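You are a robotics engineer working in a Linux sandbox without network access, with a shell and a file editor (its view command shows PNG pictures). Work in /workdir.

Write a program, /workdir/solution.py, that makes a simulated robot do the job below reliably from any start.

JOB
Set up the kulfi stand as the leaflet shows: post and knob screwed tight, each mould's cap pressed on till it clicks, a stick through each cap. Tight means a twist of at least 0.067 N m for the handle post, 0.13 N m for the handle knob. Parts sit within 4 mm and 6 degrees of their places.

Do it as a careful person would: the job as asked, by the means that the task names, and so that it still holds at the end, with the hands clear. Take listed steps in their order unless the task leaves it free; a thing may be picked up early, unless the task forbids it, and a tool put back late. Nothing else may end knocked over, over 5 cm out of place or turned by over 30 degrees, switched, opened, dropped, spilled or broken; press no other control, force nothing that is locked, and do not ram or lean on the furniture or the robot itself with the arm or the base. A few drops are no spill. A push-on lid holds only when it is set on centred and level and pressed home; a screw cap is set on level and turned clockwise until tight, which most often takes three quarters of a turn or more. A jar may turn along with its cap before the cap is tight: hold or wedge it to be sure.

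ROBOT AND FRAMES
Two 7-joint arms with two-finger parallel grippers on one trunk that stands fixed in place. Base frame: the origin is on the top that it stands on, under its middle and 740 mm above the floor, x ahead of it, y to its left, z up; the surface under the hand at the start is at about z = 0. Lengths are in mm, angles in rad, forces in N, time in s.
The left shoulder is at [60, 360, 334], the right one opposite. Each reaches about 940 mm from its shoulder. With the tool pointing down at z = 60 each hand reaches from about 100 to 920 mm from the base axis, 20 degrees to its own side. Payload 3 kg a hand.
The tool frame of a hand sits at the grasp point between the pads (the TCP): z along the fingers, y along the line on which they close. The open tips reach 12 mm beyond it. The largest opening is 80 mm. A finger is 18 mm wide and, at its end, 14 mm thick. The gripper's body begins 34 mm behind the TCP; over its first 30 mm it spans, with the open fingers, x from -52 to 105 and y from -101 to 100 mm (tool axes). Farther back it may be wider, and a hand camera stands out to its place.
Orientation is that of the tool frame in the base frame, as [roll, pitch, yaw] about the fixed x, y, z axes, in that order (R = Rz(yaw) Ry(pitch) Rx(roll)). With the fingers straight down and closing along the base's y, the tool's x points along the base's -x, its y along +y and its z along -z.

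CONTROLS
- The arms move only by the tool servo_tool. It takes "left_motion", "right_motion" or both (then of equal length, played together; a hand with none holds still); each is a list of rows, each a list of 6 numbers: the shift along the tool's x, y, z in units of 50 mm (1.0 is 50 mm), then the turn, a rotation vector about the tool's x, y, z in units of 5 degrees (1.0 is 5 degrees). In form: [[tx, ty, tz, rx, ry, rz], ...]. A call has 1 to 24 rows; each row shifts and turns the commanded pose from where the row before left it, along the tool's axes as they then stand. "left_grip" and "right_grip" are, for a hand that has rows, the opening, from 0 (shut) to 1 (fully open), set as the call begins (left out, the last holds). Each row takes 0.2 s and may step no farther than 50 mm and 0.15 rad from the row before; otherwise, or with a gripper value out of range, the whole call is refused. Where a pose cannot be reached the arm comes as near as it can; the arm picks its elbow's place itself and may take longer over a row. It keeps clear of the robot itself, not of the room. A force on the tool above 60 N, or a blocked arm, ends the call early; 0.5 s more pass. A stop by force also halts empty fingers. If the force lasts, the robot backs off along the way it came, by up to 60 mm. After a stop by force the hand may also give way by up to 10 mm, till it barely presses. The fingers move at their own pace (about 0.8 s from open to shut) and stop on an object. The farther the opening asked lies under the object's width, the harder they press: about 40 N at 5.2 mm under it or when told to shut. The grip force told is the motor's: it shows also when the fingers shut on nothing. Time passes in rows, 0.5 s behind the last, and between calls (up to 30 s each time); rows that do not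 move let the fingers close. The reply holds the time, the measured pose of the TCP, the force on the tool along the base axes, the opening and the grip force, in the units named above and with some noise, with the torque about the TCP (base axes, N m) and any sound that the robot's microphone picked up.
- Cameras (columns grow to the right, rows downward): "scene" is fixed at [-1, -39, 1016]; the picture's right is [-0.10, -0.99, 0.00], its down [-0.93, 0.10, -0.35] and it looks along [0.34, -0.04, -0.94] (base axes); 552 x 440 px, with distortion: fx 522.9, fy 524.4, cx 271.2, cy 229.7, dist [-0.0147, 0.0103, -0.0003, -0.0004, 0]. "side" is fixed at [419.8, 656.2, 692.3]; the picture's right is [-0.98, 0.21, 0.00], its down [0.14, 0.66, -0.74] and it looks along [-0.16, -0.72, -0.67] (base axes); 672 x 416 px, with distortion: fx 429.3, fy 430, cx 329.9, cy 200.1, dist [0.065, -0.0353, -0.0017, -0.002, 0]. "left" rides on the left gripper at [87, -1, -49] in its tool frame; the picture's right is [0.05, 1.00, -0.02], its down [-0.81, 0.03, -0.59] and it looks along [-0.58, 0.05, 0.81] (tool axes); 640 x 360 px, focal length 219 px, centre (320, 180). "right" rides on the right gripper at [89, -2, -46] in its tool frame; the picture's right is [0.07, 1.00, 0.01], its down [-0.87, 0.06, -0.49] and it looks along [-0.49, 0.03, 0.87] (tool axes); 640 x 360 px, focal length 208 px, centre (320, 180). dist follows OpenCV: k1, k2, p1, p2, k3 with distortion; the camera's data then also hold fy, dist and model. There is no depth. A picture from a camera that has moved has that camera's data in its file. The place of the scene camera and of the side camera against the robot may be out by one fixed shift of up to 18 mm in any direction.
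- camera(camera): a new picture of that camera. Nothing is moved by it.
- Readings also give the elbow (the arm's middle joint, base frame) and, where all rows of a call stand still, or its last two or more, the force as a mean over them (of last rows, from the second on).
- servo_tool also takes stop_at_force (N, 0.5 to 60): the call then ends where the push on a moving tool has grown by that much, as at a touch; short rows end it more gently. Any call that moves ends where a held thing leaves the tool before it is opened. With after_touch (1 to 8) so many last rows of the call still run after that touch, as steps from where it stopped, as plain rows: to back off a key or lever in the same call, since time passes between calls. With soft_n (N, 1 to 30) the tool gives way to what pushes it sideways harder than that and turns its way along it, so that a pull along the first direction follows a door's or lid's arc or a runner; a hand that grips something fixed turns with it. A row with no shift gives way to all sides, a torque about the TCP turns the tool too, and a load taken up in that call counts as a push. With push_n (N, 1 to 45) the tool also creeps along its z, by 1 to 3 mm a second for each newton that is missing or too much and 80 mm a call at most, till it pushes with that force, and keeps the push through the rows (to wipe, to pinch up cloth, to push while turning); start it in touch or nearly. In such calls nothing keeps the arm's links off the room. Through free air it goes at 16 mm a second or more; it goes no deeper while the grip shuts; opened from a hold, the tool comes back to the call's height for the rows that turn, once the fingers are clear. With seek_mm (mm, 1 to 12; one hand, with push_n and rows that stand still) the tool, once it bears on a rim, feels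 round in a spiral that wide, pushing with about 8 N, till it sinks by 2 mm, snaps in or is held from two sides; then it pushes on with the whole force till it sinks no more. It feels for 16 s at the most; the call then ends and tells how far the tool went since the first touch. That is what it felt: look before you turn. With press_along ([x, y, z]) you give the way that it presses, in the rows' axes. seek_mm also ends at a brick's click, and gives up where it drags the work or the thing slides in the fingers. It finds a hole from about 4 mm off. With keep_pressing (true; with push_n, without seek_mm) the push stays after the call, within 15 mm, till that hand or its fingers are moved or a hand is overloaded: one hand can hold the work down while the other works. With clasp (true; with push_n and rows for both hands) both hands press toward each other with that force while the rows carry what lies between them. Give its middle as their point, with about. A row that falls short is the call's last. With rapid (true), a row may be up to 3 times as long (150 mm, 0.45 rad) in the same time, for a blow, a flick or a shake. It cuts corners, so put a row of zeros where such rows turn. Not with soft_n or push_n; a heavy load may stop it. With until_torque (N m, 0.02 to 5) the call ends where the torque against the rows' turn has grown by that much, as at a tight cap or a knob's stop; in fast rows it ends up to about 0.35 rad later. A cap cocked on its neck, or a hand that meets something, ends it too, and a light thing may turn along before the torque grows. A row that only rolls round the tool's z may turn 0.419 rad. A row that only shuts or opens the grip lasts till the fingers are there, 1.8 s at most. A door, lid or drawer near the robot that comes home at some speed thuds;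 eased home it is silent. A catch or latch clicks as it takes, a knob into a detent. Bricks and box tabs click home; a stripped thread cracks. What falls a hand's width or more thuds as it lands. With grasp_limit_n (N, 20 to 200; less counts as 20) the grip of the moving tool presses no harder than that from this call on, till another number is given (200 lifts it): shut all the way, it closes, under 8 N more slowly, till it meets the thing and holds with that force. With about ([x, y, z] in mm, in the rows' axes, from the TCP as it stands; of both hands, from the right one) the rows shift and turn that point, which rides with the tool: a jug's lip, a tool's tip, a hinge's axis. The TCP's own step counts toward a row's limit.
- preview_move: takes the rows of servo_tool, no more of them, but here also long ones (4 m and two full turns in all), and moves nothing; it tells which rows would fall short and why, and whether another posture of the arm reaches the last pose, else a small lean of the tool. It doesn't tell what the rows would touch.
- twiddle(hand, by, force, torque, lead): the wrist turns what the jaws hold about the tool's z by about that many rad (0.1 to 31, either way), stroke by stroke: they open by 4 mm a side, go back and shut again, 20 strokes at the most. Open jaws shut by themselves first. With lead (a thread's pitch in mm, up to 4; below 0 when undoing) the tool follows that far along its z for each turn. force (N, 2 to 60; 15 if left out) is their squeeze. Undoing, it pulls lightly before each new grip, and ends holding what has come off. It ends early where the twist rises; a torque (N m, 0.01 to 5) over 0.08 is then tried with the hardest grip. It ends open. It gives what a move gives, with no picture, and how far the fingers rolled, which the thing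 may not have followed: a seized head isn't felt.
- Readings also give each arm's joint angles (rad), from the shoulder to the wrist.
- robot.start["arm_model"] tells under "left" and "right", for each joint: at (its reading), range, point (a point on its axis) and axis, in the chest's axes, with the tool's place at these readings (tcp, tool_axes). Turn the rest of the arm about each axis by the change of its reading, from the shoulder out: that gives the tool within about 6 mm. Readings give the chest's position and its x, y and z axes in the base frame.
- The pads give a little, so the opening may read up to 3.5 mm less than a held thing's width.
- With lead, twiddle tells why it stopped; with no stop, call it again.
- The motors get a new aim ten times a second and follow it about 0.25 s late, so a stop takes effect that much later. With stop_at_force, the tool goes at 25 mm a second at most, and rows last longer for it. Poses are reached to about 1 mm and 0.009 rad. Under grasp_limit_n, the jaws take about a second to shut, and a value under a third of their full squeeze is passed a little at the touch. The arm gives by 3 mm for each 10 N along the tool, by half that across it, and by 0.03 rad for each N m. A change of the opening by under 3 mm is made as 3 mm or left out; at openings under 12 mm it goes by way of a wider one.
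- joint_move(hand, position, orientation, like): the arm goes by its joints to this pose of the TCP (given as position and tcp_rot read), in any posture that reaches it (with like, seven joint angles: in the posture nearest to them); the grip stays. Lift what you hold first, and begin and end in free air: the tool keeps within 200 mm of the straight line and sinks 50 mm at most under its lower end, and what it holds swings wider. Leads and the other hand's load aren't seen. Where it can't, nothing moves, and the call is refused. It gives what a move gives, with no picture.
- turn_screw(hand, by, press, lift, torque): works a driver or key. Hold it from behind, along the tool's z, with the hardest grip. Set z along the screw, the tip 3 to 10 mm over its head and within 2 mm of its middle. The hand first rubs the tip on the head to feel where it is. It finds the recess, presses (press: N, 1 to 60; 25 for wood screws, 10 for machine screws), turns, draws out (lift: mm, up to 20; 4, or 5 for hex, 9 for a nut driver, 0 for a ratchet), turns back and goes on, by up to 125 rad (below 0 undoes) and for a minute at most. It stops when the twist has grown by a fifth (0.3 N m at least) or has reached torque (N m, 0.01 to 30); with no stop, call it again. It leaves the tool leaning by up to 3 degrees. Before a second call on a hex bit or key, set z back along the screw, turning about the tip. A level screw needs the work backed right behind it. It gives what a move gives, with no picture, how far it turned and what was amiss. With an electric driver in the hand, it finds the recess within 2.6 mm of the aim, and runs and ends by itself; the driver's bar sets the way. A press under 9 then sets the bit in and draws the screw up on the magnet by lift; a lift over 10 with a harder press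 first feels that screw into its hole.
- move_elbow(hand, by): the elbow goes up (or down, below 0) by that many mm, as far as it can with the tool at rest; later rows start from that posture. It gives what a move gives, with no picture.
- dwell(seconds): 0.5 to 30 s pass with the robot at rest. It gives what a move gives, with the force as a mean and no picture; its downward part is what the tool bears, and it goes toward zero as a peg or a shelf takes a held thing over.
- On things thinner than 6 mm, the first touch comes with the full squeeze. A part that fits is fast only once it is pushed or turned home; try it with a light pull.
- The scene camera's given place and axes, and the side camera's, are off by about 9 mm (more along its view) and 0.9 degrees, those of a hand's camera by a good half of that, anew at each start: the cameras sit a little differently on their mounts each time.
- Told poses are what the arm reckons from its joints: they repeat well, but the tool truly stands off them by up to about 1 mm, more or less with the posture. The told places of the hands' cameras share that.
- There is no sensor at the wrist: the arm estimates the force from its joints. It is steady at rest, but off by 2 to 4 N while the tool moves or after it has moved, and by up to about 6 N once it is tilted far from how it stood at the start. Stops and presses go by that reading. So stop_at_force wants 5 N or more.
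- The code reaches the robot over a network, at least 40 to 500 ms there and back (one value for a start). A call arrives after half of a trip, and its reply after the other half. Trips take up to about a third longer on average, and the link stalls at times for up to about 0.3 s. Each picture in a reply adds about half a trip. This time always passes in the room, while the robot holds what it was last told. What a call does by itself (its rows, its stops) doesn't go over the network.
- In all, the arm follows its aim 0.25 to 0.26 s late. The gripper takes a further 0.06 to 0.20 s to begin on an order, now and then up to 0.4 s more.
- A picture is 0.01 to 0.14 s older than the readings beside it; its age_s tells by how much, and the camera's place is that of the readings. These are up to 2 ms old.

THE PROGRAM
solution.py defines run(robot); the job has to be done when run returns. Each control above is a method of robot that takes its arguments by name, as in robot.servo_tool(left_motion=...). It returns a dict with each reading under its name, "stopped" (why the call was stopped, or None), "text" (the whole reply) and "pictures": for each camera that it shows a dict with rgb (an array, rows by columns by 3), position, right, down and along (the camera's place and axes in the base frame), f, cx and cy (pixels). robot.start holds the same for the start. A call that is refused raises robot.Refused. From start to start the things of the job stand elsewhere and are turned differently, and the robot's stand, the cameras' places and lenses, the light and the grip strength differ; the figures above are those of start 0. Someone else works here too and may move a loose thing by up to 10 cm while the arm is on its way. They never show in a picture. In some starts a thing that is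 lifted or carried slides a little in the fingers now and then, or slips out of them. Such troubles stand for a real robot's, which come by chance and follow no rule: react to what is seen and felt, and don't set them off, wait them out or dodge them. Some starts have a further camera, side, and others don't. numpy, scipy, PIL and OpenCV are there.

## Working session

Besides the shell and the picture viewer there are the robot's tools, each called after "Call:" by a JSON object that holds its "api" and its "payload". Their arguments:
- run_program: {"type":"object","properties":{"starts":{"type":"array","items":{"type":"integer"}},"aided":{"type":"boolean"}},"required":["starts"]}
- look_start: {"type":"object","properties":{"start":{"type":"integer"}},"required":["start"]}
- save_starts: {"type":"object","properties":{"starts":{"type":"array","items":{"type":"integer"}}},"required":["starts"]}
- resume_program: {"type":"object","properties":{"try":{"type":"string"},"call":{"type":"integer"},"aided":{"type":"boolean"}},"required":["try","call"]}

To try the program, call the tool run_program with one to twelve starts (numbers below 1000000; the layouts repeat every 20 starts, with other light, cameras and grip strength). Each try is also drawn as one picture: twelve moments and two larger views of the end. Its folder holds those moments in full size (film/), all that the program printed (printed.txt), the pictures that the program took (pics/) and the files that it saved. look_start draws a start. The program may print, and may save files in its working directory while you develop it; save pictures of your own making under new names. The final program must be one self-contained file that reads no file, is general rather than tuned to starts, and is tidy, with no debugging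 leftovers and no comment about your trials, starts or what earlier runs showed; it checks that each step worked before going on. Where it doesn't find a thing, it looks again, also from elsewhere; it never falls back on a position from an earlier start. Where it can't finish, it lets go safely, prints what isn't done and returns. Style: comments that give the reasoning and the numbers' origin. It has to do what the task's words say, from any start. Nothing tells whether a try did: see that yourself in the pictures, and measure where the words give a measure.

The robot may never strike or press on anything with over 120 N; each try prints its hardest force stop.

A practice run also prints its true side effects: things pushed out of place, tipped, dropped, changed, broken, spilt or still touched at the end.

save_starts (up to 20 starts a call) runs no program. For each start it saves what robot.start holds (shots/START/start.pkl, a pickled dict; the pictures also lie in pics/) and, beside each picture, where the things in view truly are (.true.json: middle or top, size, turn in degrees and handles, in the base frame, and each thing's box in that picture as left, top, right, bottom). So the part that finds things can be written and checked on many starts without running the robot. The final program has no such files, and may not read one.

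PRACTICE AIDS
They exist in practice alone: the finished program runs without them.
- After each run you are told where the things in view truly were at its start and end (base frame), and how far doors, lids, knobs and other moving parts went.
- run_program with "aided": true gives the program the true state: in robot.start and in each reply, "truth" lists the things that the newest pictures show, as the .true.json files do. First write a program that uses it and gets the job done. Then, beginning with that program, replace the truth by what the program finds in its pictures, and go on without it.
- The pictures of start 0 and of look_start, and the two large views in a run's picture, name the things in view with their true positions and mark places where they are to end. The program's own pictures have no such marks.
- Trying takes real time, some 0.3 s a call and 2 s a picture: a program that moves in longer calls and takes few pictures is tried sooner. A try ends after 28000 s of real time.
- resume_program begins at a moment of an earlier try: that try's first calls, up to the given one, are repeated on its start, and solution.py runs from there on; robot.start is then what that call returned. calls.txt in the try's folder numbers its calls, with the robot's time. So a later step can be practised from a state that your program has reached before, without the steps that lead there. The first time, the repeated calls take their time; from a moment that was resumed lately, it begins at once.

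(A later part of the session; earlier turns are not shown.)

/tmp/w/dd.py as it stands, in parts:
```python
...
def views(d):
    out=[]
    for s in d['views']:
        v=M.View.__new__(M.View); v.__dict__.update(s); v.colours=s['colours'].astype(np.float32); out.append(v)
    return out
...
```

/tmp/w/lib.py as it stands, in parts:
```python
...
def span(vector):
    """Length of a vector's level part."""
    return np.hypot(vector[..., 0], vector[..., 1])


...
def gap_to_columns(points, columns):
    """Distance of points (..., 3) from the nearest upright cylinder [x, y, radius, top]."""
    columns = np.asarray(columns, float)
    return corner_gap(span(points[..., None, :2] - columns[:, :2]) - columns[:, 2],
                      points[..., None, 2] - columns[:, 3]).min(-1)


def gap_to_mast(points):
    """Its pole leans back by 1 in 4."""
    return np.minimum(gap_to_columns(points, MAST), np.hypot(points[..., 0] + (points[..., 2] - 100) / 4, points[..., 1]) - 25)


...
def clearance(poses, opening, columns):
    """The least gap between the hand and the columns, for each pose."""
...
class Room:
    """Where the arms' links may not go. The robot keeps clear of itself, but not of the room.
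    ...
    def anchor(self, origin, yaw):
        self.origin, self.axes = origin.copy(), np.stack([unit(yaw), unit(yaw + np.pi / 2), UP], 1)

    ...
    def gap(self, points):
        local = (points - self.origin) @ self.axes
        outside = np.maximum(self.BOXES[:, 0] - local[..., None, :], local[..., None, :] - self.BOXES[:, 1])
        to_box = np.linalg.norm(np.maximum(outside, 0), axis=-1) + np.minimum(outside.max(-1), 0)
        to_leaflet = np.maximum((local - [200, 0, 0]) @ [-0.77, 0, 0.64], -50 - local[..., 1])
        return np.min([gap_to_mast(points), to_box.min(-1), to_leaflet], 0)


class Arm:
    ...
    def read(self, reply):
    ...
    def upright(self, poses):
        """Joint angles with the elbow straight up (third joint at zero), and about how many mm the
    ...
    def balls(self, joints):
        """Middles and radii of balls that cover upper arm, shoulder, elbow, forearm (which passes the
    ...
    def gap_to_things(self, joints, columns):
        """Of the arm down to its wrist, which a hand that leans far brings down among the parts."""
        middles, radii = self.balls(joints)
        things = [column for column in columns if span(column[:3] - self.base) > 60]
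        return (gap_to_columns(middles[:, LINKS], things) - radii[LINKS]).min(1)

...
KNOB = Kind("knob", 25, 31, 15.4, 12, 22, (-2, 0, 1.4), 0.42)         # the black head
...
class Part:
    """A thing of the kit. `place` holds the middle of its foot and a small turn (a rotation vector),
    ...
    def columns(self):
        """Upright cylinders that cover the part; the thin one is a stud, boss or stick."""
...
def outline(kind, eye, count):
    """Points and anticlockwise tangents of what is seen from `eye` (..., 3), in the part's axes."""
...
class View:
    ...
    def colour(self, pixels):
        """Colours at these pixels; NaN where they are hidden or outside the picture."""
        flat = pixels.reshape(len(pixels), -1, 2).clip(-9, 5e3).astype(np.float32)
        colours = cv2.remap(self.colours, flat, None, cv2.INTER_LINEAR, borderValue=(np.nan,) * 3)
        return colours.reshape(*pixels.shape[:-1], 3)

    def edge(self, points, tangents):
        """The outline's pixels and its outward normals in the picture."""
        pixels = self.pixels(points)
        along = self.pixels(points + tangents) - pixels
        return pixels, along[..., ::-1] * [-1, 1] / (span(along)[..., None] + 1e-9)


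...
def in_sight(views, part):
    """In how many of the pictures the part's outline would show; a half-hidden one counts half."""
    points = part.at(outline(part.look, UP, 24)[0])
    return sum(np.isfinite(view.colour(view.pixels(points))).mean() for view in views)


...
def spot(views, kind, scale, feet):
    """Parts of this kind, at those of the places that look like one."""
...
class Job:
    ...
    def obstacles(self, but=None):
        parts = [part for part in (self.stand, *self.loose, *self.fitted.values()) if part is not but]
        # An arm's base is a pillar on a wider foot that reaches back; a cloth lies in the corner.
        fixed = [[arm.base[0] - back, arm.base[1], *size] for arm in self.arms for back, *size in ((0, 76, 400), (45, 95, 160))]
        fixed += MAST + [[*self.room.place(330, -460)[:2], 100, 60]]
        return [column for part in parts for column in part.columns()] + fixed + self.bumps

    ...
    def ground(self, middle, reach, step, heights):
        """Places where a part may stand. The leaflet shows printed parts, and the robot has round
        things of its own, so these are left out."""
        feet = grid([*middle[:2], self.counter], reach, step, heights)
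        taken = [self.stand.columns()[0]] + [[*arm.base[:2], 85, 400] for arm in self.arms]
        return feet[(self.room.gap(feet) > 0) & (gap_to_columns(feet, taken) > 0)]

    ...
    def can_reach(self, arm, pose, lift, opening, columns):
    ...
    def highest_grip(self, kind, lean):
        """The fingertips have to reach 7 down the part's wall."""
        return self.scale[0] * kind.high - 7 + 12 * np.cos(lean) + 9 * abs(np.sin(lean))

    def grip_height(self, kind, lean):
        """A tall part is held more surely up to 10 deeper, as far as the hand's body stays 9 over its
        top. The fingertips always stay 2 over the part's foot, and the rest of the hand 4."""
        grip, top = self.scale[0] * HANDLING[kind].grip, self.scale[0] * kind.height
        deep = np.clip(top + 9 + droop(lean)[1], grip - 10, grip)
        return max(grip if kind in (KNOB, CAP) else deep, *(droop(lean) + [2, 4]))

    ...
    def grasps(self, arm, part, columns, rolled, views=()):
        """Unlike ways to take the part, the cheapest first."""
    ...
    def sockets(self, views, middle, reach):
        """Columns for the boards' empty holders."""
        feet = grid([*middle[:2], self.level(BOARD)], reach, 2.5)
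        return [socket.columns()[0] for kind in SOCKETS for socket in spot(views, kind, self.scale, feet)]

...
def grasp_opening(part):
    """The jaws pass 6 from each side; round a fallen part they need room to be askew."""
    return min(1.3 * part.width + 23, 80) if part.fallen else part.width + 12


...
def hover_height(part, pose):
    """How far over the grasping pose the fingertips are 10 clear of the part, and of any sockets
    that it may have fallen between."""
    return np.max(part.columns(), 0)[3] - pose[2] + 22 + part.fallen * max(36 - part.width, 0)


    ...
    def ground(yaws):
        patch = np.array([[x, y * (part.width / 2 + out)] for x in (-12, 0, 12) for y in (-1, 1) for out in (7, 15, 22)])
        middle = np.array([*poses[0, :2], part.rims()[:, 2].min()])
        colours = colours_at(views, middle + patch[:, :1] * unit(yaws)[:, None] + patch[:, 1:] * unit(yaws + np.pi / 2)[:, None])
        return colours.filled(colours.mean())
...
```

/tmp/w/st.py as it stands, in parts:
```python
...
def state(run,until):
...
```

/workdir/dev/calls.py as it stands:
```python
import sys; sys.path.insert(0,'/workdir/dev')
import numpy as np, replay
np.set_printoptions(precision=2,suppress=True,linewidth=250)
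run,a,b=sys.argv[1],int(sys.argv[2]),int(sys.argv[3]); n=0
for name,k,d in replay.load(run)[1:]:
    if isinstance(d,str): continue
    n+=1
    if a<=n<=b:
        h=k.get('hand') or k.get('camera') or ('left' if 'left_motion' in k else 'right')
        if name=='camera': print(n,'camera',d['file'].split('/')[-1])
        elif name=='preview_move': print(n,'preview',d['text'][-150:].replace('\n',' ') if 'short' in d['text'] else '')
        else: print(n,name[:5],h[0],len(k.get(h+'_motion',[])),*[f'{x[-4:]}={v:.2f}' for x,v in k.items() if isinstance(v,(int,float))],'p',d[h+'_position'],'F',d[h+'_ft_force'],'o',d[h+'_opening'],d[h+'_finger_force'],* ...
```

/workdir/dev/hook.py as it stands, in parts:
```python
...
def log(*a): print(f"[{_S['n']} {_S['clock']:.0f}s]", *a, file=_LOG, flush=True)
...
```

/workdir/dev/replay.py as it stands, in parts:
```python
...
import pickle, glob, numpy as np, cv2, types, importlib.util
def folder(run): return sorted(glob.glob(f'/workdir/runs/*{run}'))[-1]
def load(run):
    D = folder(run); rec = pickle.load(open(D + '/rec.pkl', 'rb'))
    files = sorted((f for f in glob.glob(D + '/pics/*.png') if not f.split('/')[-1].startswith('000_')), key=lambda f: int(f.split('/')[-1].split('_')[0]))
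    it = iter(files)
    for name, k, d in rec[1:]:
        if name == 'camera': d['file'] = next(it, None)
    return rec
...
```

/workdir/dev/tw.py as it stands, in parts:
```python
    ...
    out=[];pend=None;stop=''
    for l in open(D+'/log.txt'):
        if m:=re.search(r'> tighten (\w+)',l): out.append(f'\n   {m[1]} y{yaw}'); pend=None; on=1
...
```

```bash
cd /tmp/w && cat > k1.py <<'EOF'
import sys,re,glob,pickle,os,types; sys.path[:0]=['/workdir/dev','/tmp/w']
import numpy as np, replay, lib as M
def arr(s): return np.array([float(x) for x in s.split()])
def samples(views,part,foot,slack,count):
    out=[]
    for v in views:
        pts,tan=M.outline(part.look,(v.eye-foot)/part.scale,count); mid=foot+17*M.UP
        px,nm=v.edge((foot+part.scale*pts)[None],tan[None]); r=max(1,slack*v.focal/np.linalg.norm(v.eye-mid))
        out.append([v.colour(px-nm*r)[0],v.colour(px+nm*r)[0]])
    y=np.array(out); return np.concatenate([y,np.full((3-len(y),*y.shape[1:]),np.nan)]) if len(y)<3 else y[:3]
R=[]; half=int(sys.argv[1])
for k,D in enumerate(sorted(glob.glob('/workdir/runs/*'))):
    run=os.path.basename(D)
    if k%2!=half or run[:3] not in ('035','036','043','048','050') or not os.path.exists(D+'/rec.pkl'): continue
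    L=open(D+'/log.txt').read(); kn=[(int(n),arr(p)[:3]) for n,p in re.findall(r'\[(\d+) \d+s\] < nearest knob \[.*?\] = \[(.*?)\]',L)]
    if not kn: continue
    mounts={}
    for h,m,st,sc in re.findall(r'< calibrate (\w+) = \[([^\]]*)\] \[([^\]]*)\] ([\d.]+)',L): mounts[h]=arr(m)/[1,1,1,57,57,57]; scale=np.array([float(sc)]); stand=arr(st)
    fs=re.findall(r'< find_stand = \[([^\]]*)\].*room (-?\d+)',L)[-1]; room=M.Room(); room.anchor(arr(fs[0])[:3]*[1,1,0],np.radians(float(fs[1])))
    job=types.SimpleNamespace(room=room,stand=M.Part(M.STAND,stand[:3],scale),counter=stand[2],arms=[types.SimpleNamespace(base=np.array([60.,y,0])) for y in (360,-360)])
    sv=[(int(n),arr(p),int(k)) for n,p,k in re.findall(r'\[(\d+) \d+s\] < survey \w+ \[([^\]]*)\] = (\d)',L) if int(n)<=kn[0][0]]
    rec=replay.load(run); cams=[];n=0
    for name,k,d in rec[1:]:
        if isinstance(d,str): continue
        n+=1
        if name=='camera': cams.append(n)
    for n,p,k in sv:
        c=[x for x in cams if x<=n][-k:]; V=replay.views(M,run,c[0],c[-1],mounts); feet=M.Job.ground(job,p,230,2.5,(0,8)); parts=[]
        for t in ((-2,0,1.4),((-4,0,3.5),(-.5,-.5,-.5))):
            parts+=[q for q in M.spot(V,M.KNOB._replace(least=.15,tint=t),scale,feet) if all(M.span(q.position-o.position)>5 for o in parts)]
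        for q in parts: R.append(dict(run=run,n=n,foot=q.position,d=M.span(q.position-kn[0][1]),sight=M.in_sight(V,q),dist=M.span(q.position-p),x=samples(V,q,q.position,1.5,24)))
pickle.dump(R,open(f'k1_{half}.pkl','wb'))
EOF
cat > k2.py <<'EOF'
import pickle,numpy as np,warnings; warnings.simplefilter('ignore')
from scipy.optimize import minimize
np.set_printoptions(precision=2,suppress=True,linewidth=200)
R=pickle.load(open('k1_0.pkl','rb'))+pickle.load(open('k1_1.pkl','rb'))
T=[r for r in R if r['d']<4 and r['sight']>1.9 and r['dist']<150]; F=[r for r in R if r['d']>20]; print(len(T),len(F))
XT,XF=np.array([r['x'] for r in T]),np.array([r['x'] for r in F])
def sc(X,p):
    i,o=X[:,:,0],X[:,:,1]; v=np.tanh(2.5*(2*(i-o)/(i+o)@np.reshape(p,(-1,3)).T).max(-1))
    return np.nansum(v,-1).sum(-1)/v.shape[-1]/np.maximum(np.isfinite(v).mean(-1).sum(-1),2.1)
def show(p): print(np.array(p),'T',np.sort(sc(XT,p))[[0,1,2,4,8,16,32,80]],'F',np.sort(sc(XF,p))[::-1][[0,1,2,5,10,30]])
show([-2,0,1.4]); f=sc(XF,[-2,0,1.4])
for k in np.argsort(-f)[:6]: print(F[k]['run'],F[k]['n'],F[k]['foot'],round(F[k]['d']),f[k].round(2))
for p0 in ([-2,0,1.4],[-4,0,3.5,-.5,-.5,-.5]):
    def loss(q): return np.tanh(np.logaddexp(0,(q[-1]-sc(XT,q[:-1]))/.05)/4).sum()+np.tanh(np.logaddexp(0,(sc(XF,q[:-1])-q[-1])/.05)/4).sum()*.1+.01*(q[:-1]**2).sum()
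    r=minimize(loss,np.r_[p0,.45],method='Powell',options=dict(xtol=.02,ftol=1e-3)); print(round(r.fun,2),r.x[-1].round(2)); show(r.x[:-1])
for p in ([-3,0,2.2],[-4,0,3],[-4,0,3.4],[-5,1,3.2]): show(p)
EOF
export OMP_NUM_THREADS=1; time (python3 k1.py 0 & python3 k1.py 1; wait); python3 k2.py
```

```text
162 3930
[-2.   0.   1.4] T [0.44 0.5  0.5  0.54 0.56 0.63 0.73 0.79] F [0.61 0.53 0.52 0.5  0.45 0.43]
035_start55 115 [209.42 297.2   -3.32] 325 0.61
050_start1028 99 [207.73 153.86  -1.3 ] 180 0.53
035_start55 115 [122.51 242.17  -3.2 ] 225 0.52
043_start146 132 [256.39 424.89   4.38] 171 0.5
043_start147 80 [316.62 277.26   1.28] 255 0.5
035_start55 83 [209.44 298.24   7.05] 326 0.5
2.19 0.55
[-3.53  0.95  1.76] T [0.51 0.57 0.59 0.6  0.64 0.74 0.84 0.9 ] F [0.65 0.59 0.55 0.53 0.5  0.47]
2.42 0.56
[-3.71  0.81  2.08 -3.88  0.98  2.06] T [0.52 0.58 0.59 0.6  0.65 0.75 0.86 0.92] F [0.67 0.6  0.57 0.55 0.52 0.48]
[-3.   0.   2.2] T [0.51 0.58 0.59 0.6  0.64 0.72 0.84 0.9 ] F [0.67 0.6  0.56 0.55 0.52 0.47]
[-4  0  3] T [0.54 0.61 0.62 0.62 0.68 0.78 0.89 0.95] F [0.69 0.64 0.61 0.58 0.55 0.51]
[-4.   0.   3.4] T [0.52 0.52 0.54 0.56 0.63 0.69 0.79 0.91] F [0.7  0.57 0.56 0.53 0.5  0.46]
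[-5.   1.   3.2] T [0.54 0.58 0.59 0.59 0.66 0.74 0.87 0.94] F [0.7  0.61 0.6  0.55 0.53 0.49]
real	3m18.117s
user	6m21.708s
sys	0m3.276s
```

```bash
cd /workdir && for r in 050_start1024 048_start1004 050_start1011 050_start1013 043_start144 043_start151 043_start153; do echo "== $r"; awk '/> add knob/{f=1} /seize.*knob.*=|take knob/{if(f){print; exit}} f' runs/$r/log.txt | grep -E "choose_part|retreat|way_out|TROUBLE|choose_grasp|swing|seize.*=" | sed -E 's/\(V(,V)*\) //; s/ +/ /g; s/\[ /[/g; s/ \]/]/g; s/([0-9]{2,}\.[0-9])[0-9]/\1/g' | awk '/retreat/{match($0,/crowd \[[^]]*/); c=c" "substr($0,RSTART+7,RLENGTH-7); next} /way_out/{c=c" W"$NF; next} {if(c)print "   crowd" c; c=""; print}' | cut -c1-170 | grep -v choose_part; done
```

```text
== 050_start1024
[263 441s] !! TROUBLE the left hand can't get at a knob that way in choose_grasp
[283 480s] !! TROUBLE the right hand can't get at a knob that way in choose_grasp
   crowd -0. -0. -0. -0. -0. -0. 4.67 -0. -0. -0. -0. -0. -0. -0.
[315 518s] !! TROUBLE the left hand can't get at a knob that way in choose_grasp
   crowd -0. -0. -0. -0. -0.
[339 588s] !! TROUBLE the right hand can't get at a knob that way in choose_grasp
[365 629s] < choose_grasp left False knob[167.3 302.2 5.14] = [167.3 302.2 30.2 -0.7 1.] 
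[373 647s] < seize left knob[167.5 302.2 5.01] [167.5 302.2 30.1 -0.7 1.] = [167.7 301.5 30.5 -0.7 1.] open 30.8 upright 1.00
== 048_start1004
[229 377s] !! TROUBLE the left hand can't get at a knob that way in choose_grasp
[254 420s] !! TROUBLE the right hand can't get at a knob that way in choose_grasp
   crowd -0. -0. -0. -0. -0. -0. -0. -0. 7.52 -0. -0. -0. 10.9 -0.
[286 456s] !! TROUBLE the left hand can't get at a knob that way in choose_grasp
   crowd -0. -0. -0. -0. -0. -0. W4
[319 520s] < choose_grasp right True knob[167.1 300.9 5.64] = [167.1 300.9 30.7 -0.7 1.] ROLLED [-0.07 1.58 1.38 1.92 -0.25 0.81 1.57]
[329 548s] < swing [-0.07 1.58 1.38 1.92 -0.25 0.81 1.57] = True [-0.06 1.52 1.36 1.92 -0.18 0.81 1.51]
[331 550s] !! TROUBLE stopped in row 8 (right hand): the arm was blocked (hand on something outside); the commanded pose is now the measured one in take/_checked_play/pla
   crowd -0. W5
[344 569s] < swing [0.45 0.13 0. 2.13 0. 1.38 0.] = True [0.43 0.13 0.02 2.13 -0. 1.38 0.]
   crowd -0. -0. -0. -0. -0. -0. -0. W6
[370 596s] < choose_grasp right True knob[167.3 301.2 5.38] = [167.3 301.2 30.5 -0.7 1.] ROLLED [-0.09 1.33 1.31 2.09 0.07 0.43 1.44]
[382 627s] < swing [-0.09 1.33 1.31 2.09 0.07 0.43 1.44] = True [-0.09 1.3 1.3 2.09 0.12 0.43 1.41]
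[384 630s] !! TROUBLE stopped in row 10 (right hand): the arm was blocked (hand on something outside); the commanded pose is now the measured one in take/_checked_play/pl
   crowd -0. W4
[397 649s] < swing [0.34 0.09 0. 2.23 0.31 1.25 0.48] = True [0.28 0.09 0.05 2.23 0.3 1.25 0.48]
[423 676s] < choose_grasp left False knob[167.5 301.3 4.29] = [167.5 301.3 29.4 -0.7 1.] 
[432 694s] < seize left knob[167.6 301.4 4.31] [167.6 301.4 29.4 -0.7 1.] = [167.4 302.2 29.9 -0.7 1.] open 30.7 upright 1.00
== 050_start1011
[322 472s] !! TROUBLE the left hand can't get at a knob that way in choose_grasp
[377 502s] < choose_grasp right False knob[244.5 347.6 1.55] = [244.5 347.6 22.4 2.4 -0.15] 
[381 524s] !! TROUBLE the right arm fell short in take/travel/_checked_play/play
   crowd -0. W2
[390 535s] < swing [0.6 -0.02 0. 2.46 -0.63 0.92 -0.91] = True [0.45 -0.02 0.15 2.46 -0.62 0.92 -0.92]
[442 548s] !! TROUBLE the right hand can't get at a knob that way in choose_grasp
   crowd -0. W2
[466 585s] < choose_grasp left True knob[245.7 348.0 2.67] = [245.7 348.0 23.5 -5.41 0.] ROLLED [0.42 -0.16 -0.31 2.75 -2.36 -0.46 -1.76]
[475 606s] < swing [0.42 -0.16 -0.31 2.75 -2.36 -0.46 -1.76] = True [0.39 -0.17 -0.28 2.75 -2.36 -0.46 -1.77]
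[483 619s] < seize left knob[245.7 348.0 3.41] [245.7 348.0 24.3 -5.41 0.] = [245.7 347.6 24.6 -5.42 0.] open 29.7 upright 0.00
== 050_start1013
[334 585s] !! TROUBLE the left hand can't get at a knob that way in choose_grasp
[360 618s] !! TROUBLE the right hand can't get at a knob that way in choose_grasp
   crowd -0. -0. -0. -0. -0. W2
[388 656s] < choose_grasp left True knob[198.6 414.1 6.22] = [198.6 414.1 28.7 -2.01 -0.15] ROLLED [0.06 -0.16 -0.19 2.77 -2.29 -0.47 1.29]
[399 693s] < swing [0.06 -0.16 -0.19 2.77 -2.29 -0.47 1.29] = True [0.01 -0.16 -0.15 2.78 -2.27 -0.48 1.26]
[408 711s] < seize left knob[198.6 414.1 6.22] [198.6 414.1 28.7 -2.01 -0.15] = [198.9 414.6 28.1 -2. -0.14] open 31.9 upright -0.14
== 043_start144
[231 325s] < choose_grasp left False knob[167.2 301.2 4.79] = [167.2 301.2 29.9 -0.5 1.] 
== 043_start151
[280 390s] !! TROUBLE the left hand can't get at a knob that way in choose_grasp
[347 419s] !! TROUBLE the right hand can't get at a knob that way in choose_grasp
   crowd -0. W2
[370 455s] < choose_grasp left True knob[246.2 348.4 2.62] = [246.2 348.4 23.5 -2.27 0.] ROLLED [0.56 -0.21 -0.39 2.75 -2.31 -0.41 1.47]
[381 474s] < swing [0.56 -0.21 -0.39 2.75 -2.31 -0.41 1.47] = True [0.5 -0.21 -0.34 2.76 -2.27 -0.41 1.43]
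[388 486s] !! TROUBLE the grip missed a knob in take
   crowd -0. W2
[404 510s] < swing [0.9 -0.09 0. 2.54 -0. 0.69 1.5] = True [0.86 -0.09 0.04 2.55 0. 0.69 1.5]
[419 537s] !! TROUBLE a knob is no longer where it was in nearest
[436 560s] < choose_grasp left False knob[273.9 423.3 2.93] = [273.9 423.3 28.0 1.94 1.] 
== 043_start153
[302 421s] !! TROUBLE the left hand can't get at a knob that way in choose_grasp
[326 454s] !! TROUBLE the right hand can't get at a knob that way in choose_grasp
   crowd -0. -0. -0. W2
[350 479s] < choose_grasp left True knob[198.1 414. 6.3] = [198.1 414. 28.8 -2.09 -0.15] ROLLED [-0.19 0.04 -0.54 2.62 -2.55 -0.48 1.38]
[362 503s] < swing [-0.19 0.04 -0.54 2.62 -2.55 -0.48 1.38] = True [-0.4 0.03 -0.33 2.62 -2.56 -0.47 1.38]
[362 503s] !! TROUBLE the left arm can't roll its forearm there in take
   crowd -0. W2
[376 518s] < swing [-0. -0.12 0. 2.53 0. 0.73 1.5] = True [0.03 -0.12 -0.03 2.53 -0. 0.73 1.51]
   crowd -0. -0. -0. -0. -0. W3
[402 542s] < choose_grasp right True knob[198.1 413.7 6.91] = [198.1 413.7 29.4 -0.44 0.45] ROLLED [0.81 1.21 0.86 0.84 -0.28 1.16 1.84]
[411 561s] < swing [0.81 1.21 0.86 0.84 -0.28 1.16 1.84] = True [0.81 1.21 0.86 0.84 -0.29 1.16 1.84]
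```

```bash
cd /workdir && awk -F'[][]' '($2+0>=255 && $2+0<=283) || ($2+0>=339 && $2+0<=373)' runs/050_start1024/log.txt | sed -E 's/ +/ /g' | cut -c1-230 | grep -v survey; python3 dev/calls.py 050_start1024 252 266 q | cut -c1-200; python3 dev/calls.py 050_start1024 350 372 q | cut -c1-200;  python3 dev/calls.py 048_start1004 329 333 q | cut -c1-200; python3 dev/calls.py 048_start1004 383 386 q | cut -c1-200
```

```text
[255 441s] < nearest knob [167.51 302.1 18.93] = [167.54 302.24 5.45 0. 0. 0. ] 0.63 
[256 441s] robot says no left [167.54 302.24 27.41 -0.26 0.9 ] row 19 (row 19: the arm would meet the robot's body; short by 6.0 mm and 0.0 rad; no clear posture reaches the last pose from here; it does with the 
[258 441s] robot says no left [167.54 302.24 27.41 -0.48 0.9 ] row 17 (row 17: the arm would meet the robot's body; short by 4.0 mm and 0.0 rad; no clear posture reaches the last pose from here; it does with the 
[260 441s] robot says no left [167.54 302.24 30.58 -1.53 1. ] row 10,11,12,13,14 (row 10: the arm would meet the robot's body; short by 7.0 mm and 0.0 rad; no clear posture reaches the last pose from here)
[261 441s] robot says no left [168.75 274.65 53.59 -1.53 1. ] row 10,11 (row 10: the arm would meet the robot's body; short by 7.0 mm and 0.0 rad; no clear posture reaches the last pose from here; it does with t
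[262 441s] robot says no left [167.54 302.24 30.58 -1.53 1. ] row 20,21,22,23,24 (row 20: the arm would meet the robot's body; short by 7.0 mm and 0.0 rad; no clear posture reaches the last pose from here)
[263 441s] robot says no left [168.75 274.65 53.59 -1.53 1. ] row 20,21 (row 20: the arm would meet the robot's body; short by 7.0 mm and 0.0 rad; no clear posture reaches the last pose from here; it does with t
[263 441s] !! TROUBLE the left hand can't get at a knob that way in choose_grasp
[263 441s] > recover
[264 449s] > add knob
[264 449s] < search mould = None None
[264 449s] < search knob = None None
[264 449s] < choose_part knob = (right,False,knob[167.54 302.24 5.45])
[272 467s] robot says no right [189.73 184.88 219.09 -0.14 0.3 ] row 4,5,6 (row 4: the arm would meet the other arm; short by 12.0 mm and 0.017 rad; another posture of the arm reaches the last pose)
[279 480s] < nearest knob [167.54 302.24 18.52] = [167.42 301.6 5.56 0. 0. 0. ] 0.56 
[280 480s] robot says no right [167.42 301.6 27.52 3.01 -0.45] row 7,8,9,10,11,12,13,14,15,16,17,18,19,20,21,22,23,24 (row 7: the arm would meet the other arm; short by 6.0 mm and 0.017 rad; no clear posture reac
[281 480s] robot says no right [198.57 297.5 53.7 3.01 -0.45] row 8,9,10,11,12,13,14,15,16,17,18,19,20,21,22,23,24 (row 8: the arm would meet the other arm; short by 6.0 mm and 0.017 rad; another posture of the 
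[282 480s] robot says no right [167.42 301.6 27.52 3.01 -0.45] row 24 (row 24: the arm would meet the robot's body; short by 18.0 mm and 0.0 rad; no clear posture reaches the last pose from here; it does with the
[283 480s] !! TROUBLE the right hand can't get at a knob that way in choose_grasp
[283 480s] > recover
[339 588s] !! TROUBLE the right hand can't get at a knob that way in choose_grasp
[339 588s] > recover
[340 597s] > add knob
[340 597s] < search mould = None None
[340 597s] < search knob = None None
[340 597s] < choose_part knob = (left,False,knob[167.56 301.77 5.13])
[357 629s] < nearest knob [167.56 301.77 18.2 ] = [167.39 302.2 5.14 0. 0. 0. ] 0.66 
[358 629s] robot says no left [167.39 302.2 27.09 -0.31 0.9 ] row 14 (row 14: the arm would meet the robot's body; short by 6.0 mm and 0.0 rad; no clear posture reaches the last pose from here; it does with the 
[360 629s] robot says no left [167.39 302.2 27.09 -0.04 0.9 ] row 15 (row 15: the arm would meet the robot's body; short by 10.0 mm and 0.0 rad; no clear posture reaches the last pose from here; it does with the
[362 629s] robot says no left [167.39 302.2 27.09 -0.52 0.9 ] row 13 (row 13: the arm would meet the robot's body; short by 5.0 mm and 0.0 rad; no clear posture reaches the last pose from here; it does with the 
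[365 629s] < choose_grasp left False knob[167.39 302.2 5.14] (V,V,V) = [167.39 302.2 30.26 -0.7 1. ] 
[371 643s] > seize left knob[167.53 302.21 5.01] [167.53 302.21 30.13 -0.7 1. ]
[373 647s] < seize left knob[167.53 302.21 5.01] [167.53 302.21 30.13 -0.7 1. ] = [167.7 301.5 30.5 -0.7 1. ] open 30.8 upright 1.00
252 joint l 0 p [140.8, 177.9, 202.8] F [-0.8, -0.5, -0.8] o 80.1 0.1 q [ 1.12 -0.54  0.03  2.92  0.01  1.31 -0.01]  
253 preview 
254 servo l 9 grip=1.00 p [258.3, 226.0, 203.7] F [-0.5, 0.1, 0.1] o 80.1 0.0 q [ 0.89 -0.44 -0.13  2.85 -0.3   1.26 -0.28]  
255 camera 294_left.png
256 preview by 6.0 mm and 0.0 rad; no clear posture reaches the last pose from here; it does with the tool turned by [-0.07, 0.209, 0.14] rad about the base axes)
257 preview 
258 preview y 4.0 mm and 0.0 rad; no clear posture reaches the last pose from here; it does with the tool turned by [-0.017, 0.209, 0.14] rad about the base axes)
259 preview 
260 preview t: row 10, 11, 12, 13, 14 (row 10: the arm would meet the robot's body; short by 7.0 mm and 0.0 rad; no clear posture reaches the last pose from here)
261 preview  7.0 mm and 0.0 rad; no clear posture reaches the last pose from here; it does with the tool turned by [-0.017, 0.279, 0.436] rad about the base axes)
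262 preview t: row 20, 21, 22, 23, 24 (row 20: the arm would meet the robot's body; short by 7.0 mm and 0.0 rad; no clear posture reaches the last pose from here)
263 preview  7.0 mm and 0.0 rad; no clear posture reaches the last pose from here; it does with the tool turned by [-0.017, 0.279, 0.436] rad about the base axes)
264 servo l 3 p [258.2, 225.9, 203.7] F [-0.4, 0.3, 0.3] o 80.1 0.0 q [ 0.89 -0.44 -0.13  2.85 -0.3   1.26 -0.28]  
265 preview 
266 servo l 24 grip=1.00 p [424.1, 716.8, 277.2] F [0.9, -0.2, -0.9] o 80.1 0.0 q [ 0.13  0.17 -0.92  2.04  0.09  1.28 -0.23]  
350 preview 
351 servo l 15 grip=1.00 p [139.4, 178.0, 203.6] F [0.4, -0.2, -0.4] o 80.1 0.0 q [ 0.69 -0.61  0.51  2.92  0.23  1.34 -0.23]  
352 camera 397_left.png
353 joint l 0 p [139.6, 178.5, 203.8] F [-0.5, -2.1, -0.5] o 80.1 0.2 q [ 0.91 -0.56  0.28  2.92  0.12  1.32 -0.12]  
354 joint l 0 p [139.9, 178.1, 203.7] F [-0.2, -0.4, -0.1] o 80.1 0.0 q [ 1.13 -0.54  0.02  2.92  0.01  1.31 -0.01]  
355 preview 
356 servo l 9 grip=1.00 p [255.7, 249.2, 204.2] F [-0.4, -1.3, 1.0] o 80.1 0.1 q [ 0.73 -0.46 -0.23  2.85 -0.09  1.29  0.08]  
357 camera 402_left.png
358 preview y 6.0 mm and 0.0 rad; no clear posture reaches the last pose from here; it does with the tool turned by [-0.052, 0.209, 0.14] rad about the base axes)
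359 preview 
360 preview y 10.0 mm and 0.0 rad; no clear posture reaches the last pose from here; it does with the tool turned by [0.157, 0.0, -0.209] rad about the base axes)
361 preview 
362 preview t by 5.0 mm and 0.0 rad; no clear posture reaches the last pose from here; it does with the tool turned by [0.0, 0.209, 0.14] rad about the base axes)
363 preview 
364 preview 
365 preview 
366 joint l 0 p [255.8, 249.1, 205.0] F [-1.7, -0.3, -0.5] o 80.1 0.0 q [ 0.53 -0.45 -0.02  2.85 -0.01  1.29  0.  ]  
367 preview 
368 servo l 11 grip=0.56 p [188.0, 284.4, 52.0] F [-0.5, 0.0, 1.7] o 44.0 0.0 q [ 0.56  0.28  0.04  2.79 -0.1   1.07  0.01]  
369 camera 415_left.png
370 servo l 2 p [189.2, 285.0, 53.2] F [-1.9, 0.5, 1.0] o 44.0 0.0 q [ 0.56  0.27  0.04  2.8  -0.1   1.07  0.  ]  
371 servo l 2 p [188.5, 284.7, 53.4] F [0.0, 1.4, 0.1] o 44.0 0.0 q [ 0.56  0.27  0.04  2.8  -0.1   1.07  0.01]  
372 servo l 7 orce=7.00 p [167.8, 301.0, 30.6] F [-0.9, 0.4, -0.1] o 44.0 0.1 q [ 0.56  0.34  0.03  2.85 -0.12  0.96  0.02]  
329 joint r 0 p [213.9, 251.1, 190.1] F [-0.4, -1.2, -0.7] o 43.9 0.0 q [-0.06  1.52  1.36  1.92 -0.18  0.81  1.51]  
330 preview 
331 servo r 11 p [210.0, 268.2, 109.8] F [-1.9, -0.6, 0.7] o 43.9 0.0 q [ 0.02  1.47  1.21  1.99 -0.14  0.43  1.47] STOP 
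332 servo r 3 p [209.8, 268.3, 110.0] F [-1.9, -0.7, 0.8] o 43.9 0.1 q [ 0.02  1.47  1.21  1.99 -0.14  0.43  1.47]  
333 preview 
383 preview 
384 servo r 11 p [197.1, 271.8, 88.0] F [0.2, -1.6, -1.0] o 43.9 0.0 q [0.17 1.24 1.1  2.03 0.1  0.28 1.41] STOP 
385 servo r 3 p [197.3, 271.6, 88.1] F [0.1, -1.6, -1.0] o 43.9 0.0 q [0.17 1.24 1.1  2.03 0.1  0.28 1.41]  
386 preview 
```

```bash
cd /tmp/w && cat > a.py <<'EOF'
from st import *
j=state('050_start1024',256); a=j.left; part=[p for p in j.loose if p.kind is M.KNOB][0]
cols=j.obstacles(but=part); socks=[s for s in j.sockets(j.views,part.middle,140) if M.span(s[:3]-part.middle)>part.width/2+3]; print(part.position,np.array(socks))
op=M.grasp_opening(part)
for lean in (.8,.9,1.0,1.15):
    print('lean',lean,j.grip_height(M.KNOB,lean),j.highest_grip(M.KNOB,lean))
    if lean>1: continue
    yaws=np.arange(-1.6,.21,.0872); P=np.array([[*(part.position+j.grip_height(M.KNOB,lean)*M.UP),y,lean] for y in yaws]); q,s=a.upright(P)
    np.set_printoptions(precision=1); print(yaws); print('slack',s); print('things',a.gap_to_things(q,cols+socks).round()); print('fixed',M.clearance(P,op,cols)); print('sock',M.clearance(P,op,socks))
np.set_printoptions(precision=2)
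for g in j.grasps(a,part,cols+socks,False,j.views): print(round(g.cost),g.pose,j.can_reach(a,g.pose,M.hover_height(part,g.pose),op,cols+socks))
r=j.right
for q in ([0.02,1.47,1.21,1.99,-0.14,0.43,1.47],[0.17,1.24,1.1,2.03,0.1,0.28,1.41]):
    mid,rad=r.balls(np.array([q])); print(np.c_[mid[0],rad,M.gap_to_mast(mid[0])-rad,j.room.gap(mid[0])-rad,M.gap_to_columns(mid[0],[c for p in (j.stand,*j.loose,*j.fitted.values()) for c in p.columns()])-rad][5:14].round())
print(j.stand.position,[p.columns() for p in j.fitted.values()])
EOF
time python3 a.py
```

```text
[167.54 302.24   5.45] [[301.99 282.85  20.39  29.  ]
 [205.81 325.9   14.12  21.21]
 [200.6  324.97   9.1   22.83]]
lean 0.8 21.95674451651629 30.818989109469236
[-1.6 -1.5 -1.4 -1.3 -1.3 -1.2 -1.1 -1.  -0.9 -0.8 -0.7 -0.6 -0.6 -0.5 -0.4 -0.3 -0.2 -0.1 -0.   0.1  0.1]
slack [-27.5 -25.  -22.5 -20.1 -17.9 -15.9 -14.1 -12.5 -11.1  -9.9  -9.1  -8.5  -8.1  -8.1  -8.3  -8.8  -9.6 -10.6 -11.9 -13.4 -15.2]
things [75. 61. 49. 37. 27. 19. 15. 14. 17. 23. 33. 44. 56. 69. 75. 66. 59. 54. 51. 50. 49.]
fixed [-12.6  -4.7   3.7  10.1  11.3  10.1   9.2   8.8   8.7   9.1   9.8  11.   12.1  12.2  11.5  10.2   9.3   8.5   7.7   8.4   9.7]
sock [ 0.5 -0.9 -2.2 -3.8 -5.1 -5.4 -5.4 -5.3 -5.3 -4.1 -3.  -1.7 -0.3  1.4  2.5  4.4  6.3  8.   9.5 10.9  9.7]
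lean 0.9 21.95674451651629 30.511565585102865
[-1.6 -1.5 -1.4 -1.3 -1.3 -1.2 -1.1 -1.  -0.9 -0.8 -0.7 -0.6 -0.6 -0.5 -0.4 -0.3 -0.2 -0.1 -0.   0.1  0.1]
slack [-11.   -7.8  -4.8  -1.9   0.8   3.2   5.4   7.4   9.   10.4  11.4  12.2  12.6  12.6  12.4  11.8  10.8   9.6   8.    6.2   4.1]
things [ 68.  53.  37.  22.   9.  -2.  -9. -10.  -5.   4.  17.  31.  46.  58.  57.  50.  42.  35.  32.  31.  31.]
fixed [-9.7 -1.5  7.1 10.1 11.8 13.9 15.4 15.6 14.8 13.7 13.9 15.4 14.6 11.5  7.9  5.1  3.1  2.   2.1 -1.2  3.1]
sock [ 0.5 -1.3 -3.  -4.1 -4.9 -5.7 -5.4 -5.2 -5.1 -4.3 -2.9 -1.5 -0.1  0.5  2.   3.7  5.3  6.7  8.   7.1  5.5]
lean 1.0 25.125829415560123 30.05917031289629
[-1.6 -1.5 -1.4 -1.3 -1.3 -1.2 -1.1 -1.  -0.9 -0.8 -0.7 -0.6 -0.6 -0.5 -0.4 -0.3 -0.2 -0.1 -0.   0.1  0.1]
slack [ 4.8  8.5 12.1 15.4 18.5 21.3 23.9 26.1 28.  29.5 30.7 31.6 32.  32.1 31.8 31.1 30.  28.6 26.8 24.7 22.3]
things [ 61.  49.  32.  14.  -2. -18. -29. -31. -23.  -9.   8.  25.  42.  40.  39.  35.  28.  20.  15.  15.  15.]
fixed [-6.9  1.6  6.8  5.5  4.7  5.1  6.2  6.3  5.6  4.7  5.   6.7  6.8  4.5  1.8  0.2 -1.3 -1.8 -1.3 -5.3 -2.8]
sock [ 2.1  0.  -1.6 -3.  -4.7 -5.  -5.3 -4.5 -3.5 -2.5 -1.4 -0.2  1.4  2.6  3.8  5.3  6.6  7.9  7.7  5.2  3.6]
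lean 1.15 34.90731793428105 29.119028532162123
24 [167.54 302.24  27.41   0.17   0.9 ] False
27 [167.54 302.24  27.41  -0.26   0.9 ] True
34 [167.54 302.24  30.58  -0.44   1.  ] False
37 [167.54 302.24  30.58   0.22   1.  ] False
41 [167.54 302.24  27.41  -0.04   0.9 ] False
50 [167.54 302.24  30.58   0.57   1.  ] False
51 [167.54 302.24  27.41  -0.48   0.9 ] True
53 [167.54 302.24  30.58  -1.53   1.  ] True
[[ 382. -297.  283.   56.  389.  155.  343.]
 [ 370. -256.  391.   56.  411.  196.  385.]
 [ 434. -206.  317.   60.  391.  184.  309.]
 [ 391. -113.  277.   60.  304.  197.  212.]
 [ 364.  -40.  172.   45.  245.  164.   97.]
 [ 319.   60.  123.   56.  187.  154.   -1.]
 [ 302.   82.  194.   56.  189.  189.   -2.]
 [ 383.  129.  199.   50.  285.  157.   55.]
 [ 307.  191.  161.   45.  245.  195.   29.]]
[[ 375. -258.  352.   56.  394.  194.  359.]
 [ 333. -212.  450.   56.  390.  242.  385.]
 [ 404. -157.  386.   60.  387.  212.  314.]
 [ 358.  -76.  328.   60.  296.  254.  206.]
 [ 332.  -26.  211.   45.  223.  213.  108.]
 [ 283.   60.  142.   56.  154.  154.  -11.]
 [ 262.   94.  207.   56.  163.  163.    7.]
 [ 347.  135.  212.   50.  259.  193.   37.]
 [ 279.  195.  158.   45.  227.  214.   30.]]
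[284.91 112.91  -1.68] [[[np.float64(284.91121667763235), np.float64(112.91143923883813), np.float64(8.364474101530016), np.float64(146.78838341777868)], [np.float64(284.91121667763235), np.float64(112.91143923883813), 7, np.float64(146.78838341777868)]]]
real	0m47.783s
user	0m52.506s
sys	0m1.644s
```

```bash
cd /workdir && grep -h "nearest knob" runs/03[56]_*/log.txt runs/043_*/log.txt | grep -o "err\[.*\]" | sed 's/err\[//; s/\]//' | awk '{print sqrt($1*$1+$2*$2)}' | sort -n | awk '{a[NR]=$1} END{print NR, a[int(NR/2)], a[int(NR*.9)], a[NR-1], a[NR]}'; grep -h "nearest cap" runs/03[56]_*/log.txt runs/043_*/log.txt | grep -o "err\[.*\]" | sed 's/err\[//; s/\]//' | awk '{print sqrt($1*$1+$2*$2)}' | sort -n | awk '{a[NR]=$1} END{print NR, a[int(NR/2)], a[int(NR*.9)], a[NR-1], a[NR]}'; grep -h -B1 "fell short\|no safe way" runs/04[38]_*/log.txt runs/050_*/log.txt | grep -v "^--" | sed -E 's/ +/ /g' | cut -c1-250
```

```text
60 0.509902 1.13137 1.43178 1.86815
34 0.583095 1.02956 1.11803 1.30384
[247 361s] < choose_grasp left False knob[167.19 233.6 5.98] (V,V,V) = [167.19 233.6 27.81 -2.05 0.9 ] 
[255 374s] !! TROUBLE the left arm fell short in take/feel/_checked_play/play
[1669 2041s] robot says no right [ 61.98 136.14 219.09 0.87 0.3 ] row 6,7,8,9 (row 6: the arm would meet the other arm; short by 22.0 mm and 0.017 rad; another posture of the arm reaches the last pose)
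[1672 2048s] !! TROUBLE the right arm fell short in survey/look_round/look/reach_any/travel/_checked_play/play
[277 451s] < choose_grasp left False knob[219.82 331.22 0.82] (V,V,V) = [219.82 331.22 22.74 1. 0.9 ] 
[285 466s] !! TROUBLE the left arm fell short in take/feel/_checked_play/play
[923 1348s] > seize right cap[ 206.56 -221.9 -1.78] [ 206.59 -221.82 16.54 -0.83 0.9 ]
[924 1348s] !! TROUBLE the right arm fell short in seize/_felt/feel/_checked_play/play
[378 502s] robot says no right [244.58 347.6 48.43 2.4 -0.15] row 13,14,15,16,17,18,19,20,21,22,23,24 (row 13: the arm would meet the other arm; short by 2.0 mm and 0.07 rad; another posture of the arm reaches t
[381 524s] !! TROUBLE the right arm fell short in take/travel/_checked_play/play
[851 1454s] < take cap = open 49.7 w 51.5 held [-3.55 0. 15.12 0. 0. 0. ]
[851 1454s] !! TROUBLE the right arm has no safe way there in bring/get_clear/rise/_checked_play/play
[1456 2265s] < take stick = open 6.2 w 6.3 held [-35.38 -0. 114.12 0. 0. 0. ]
[1457 2266s] !! TROUBLE the left arm fell short in bring/get_clear/rise/_checked_play/play
```

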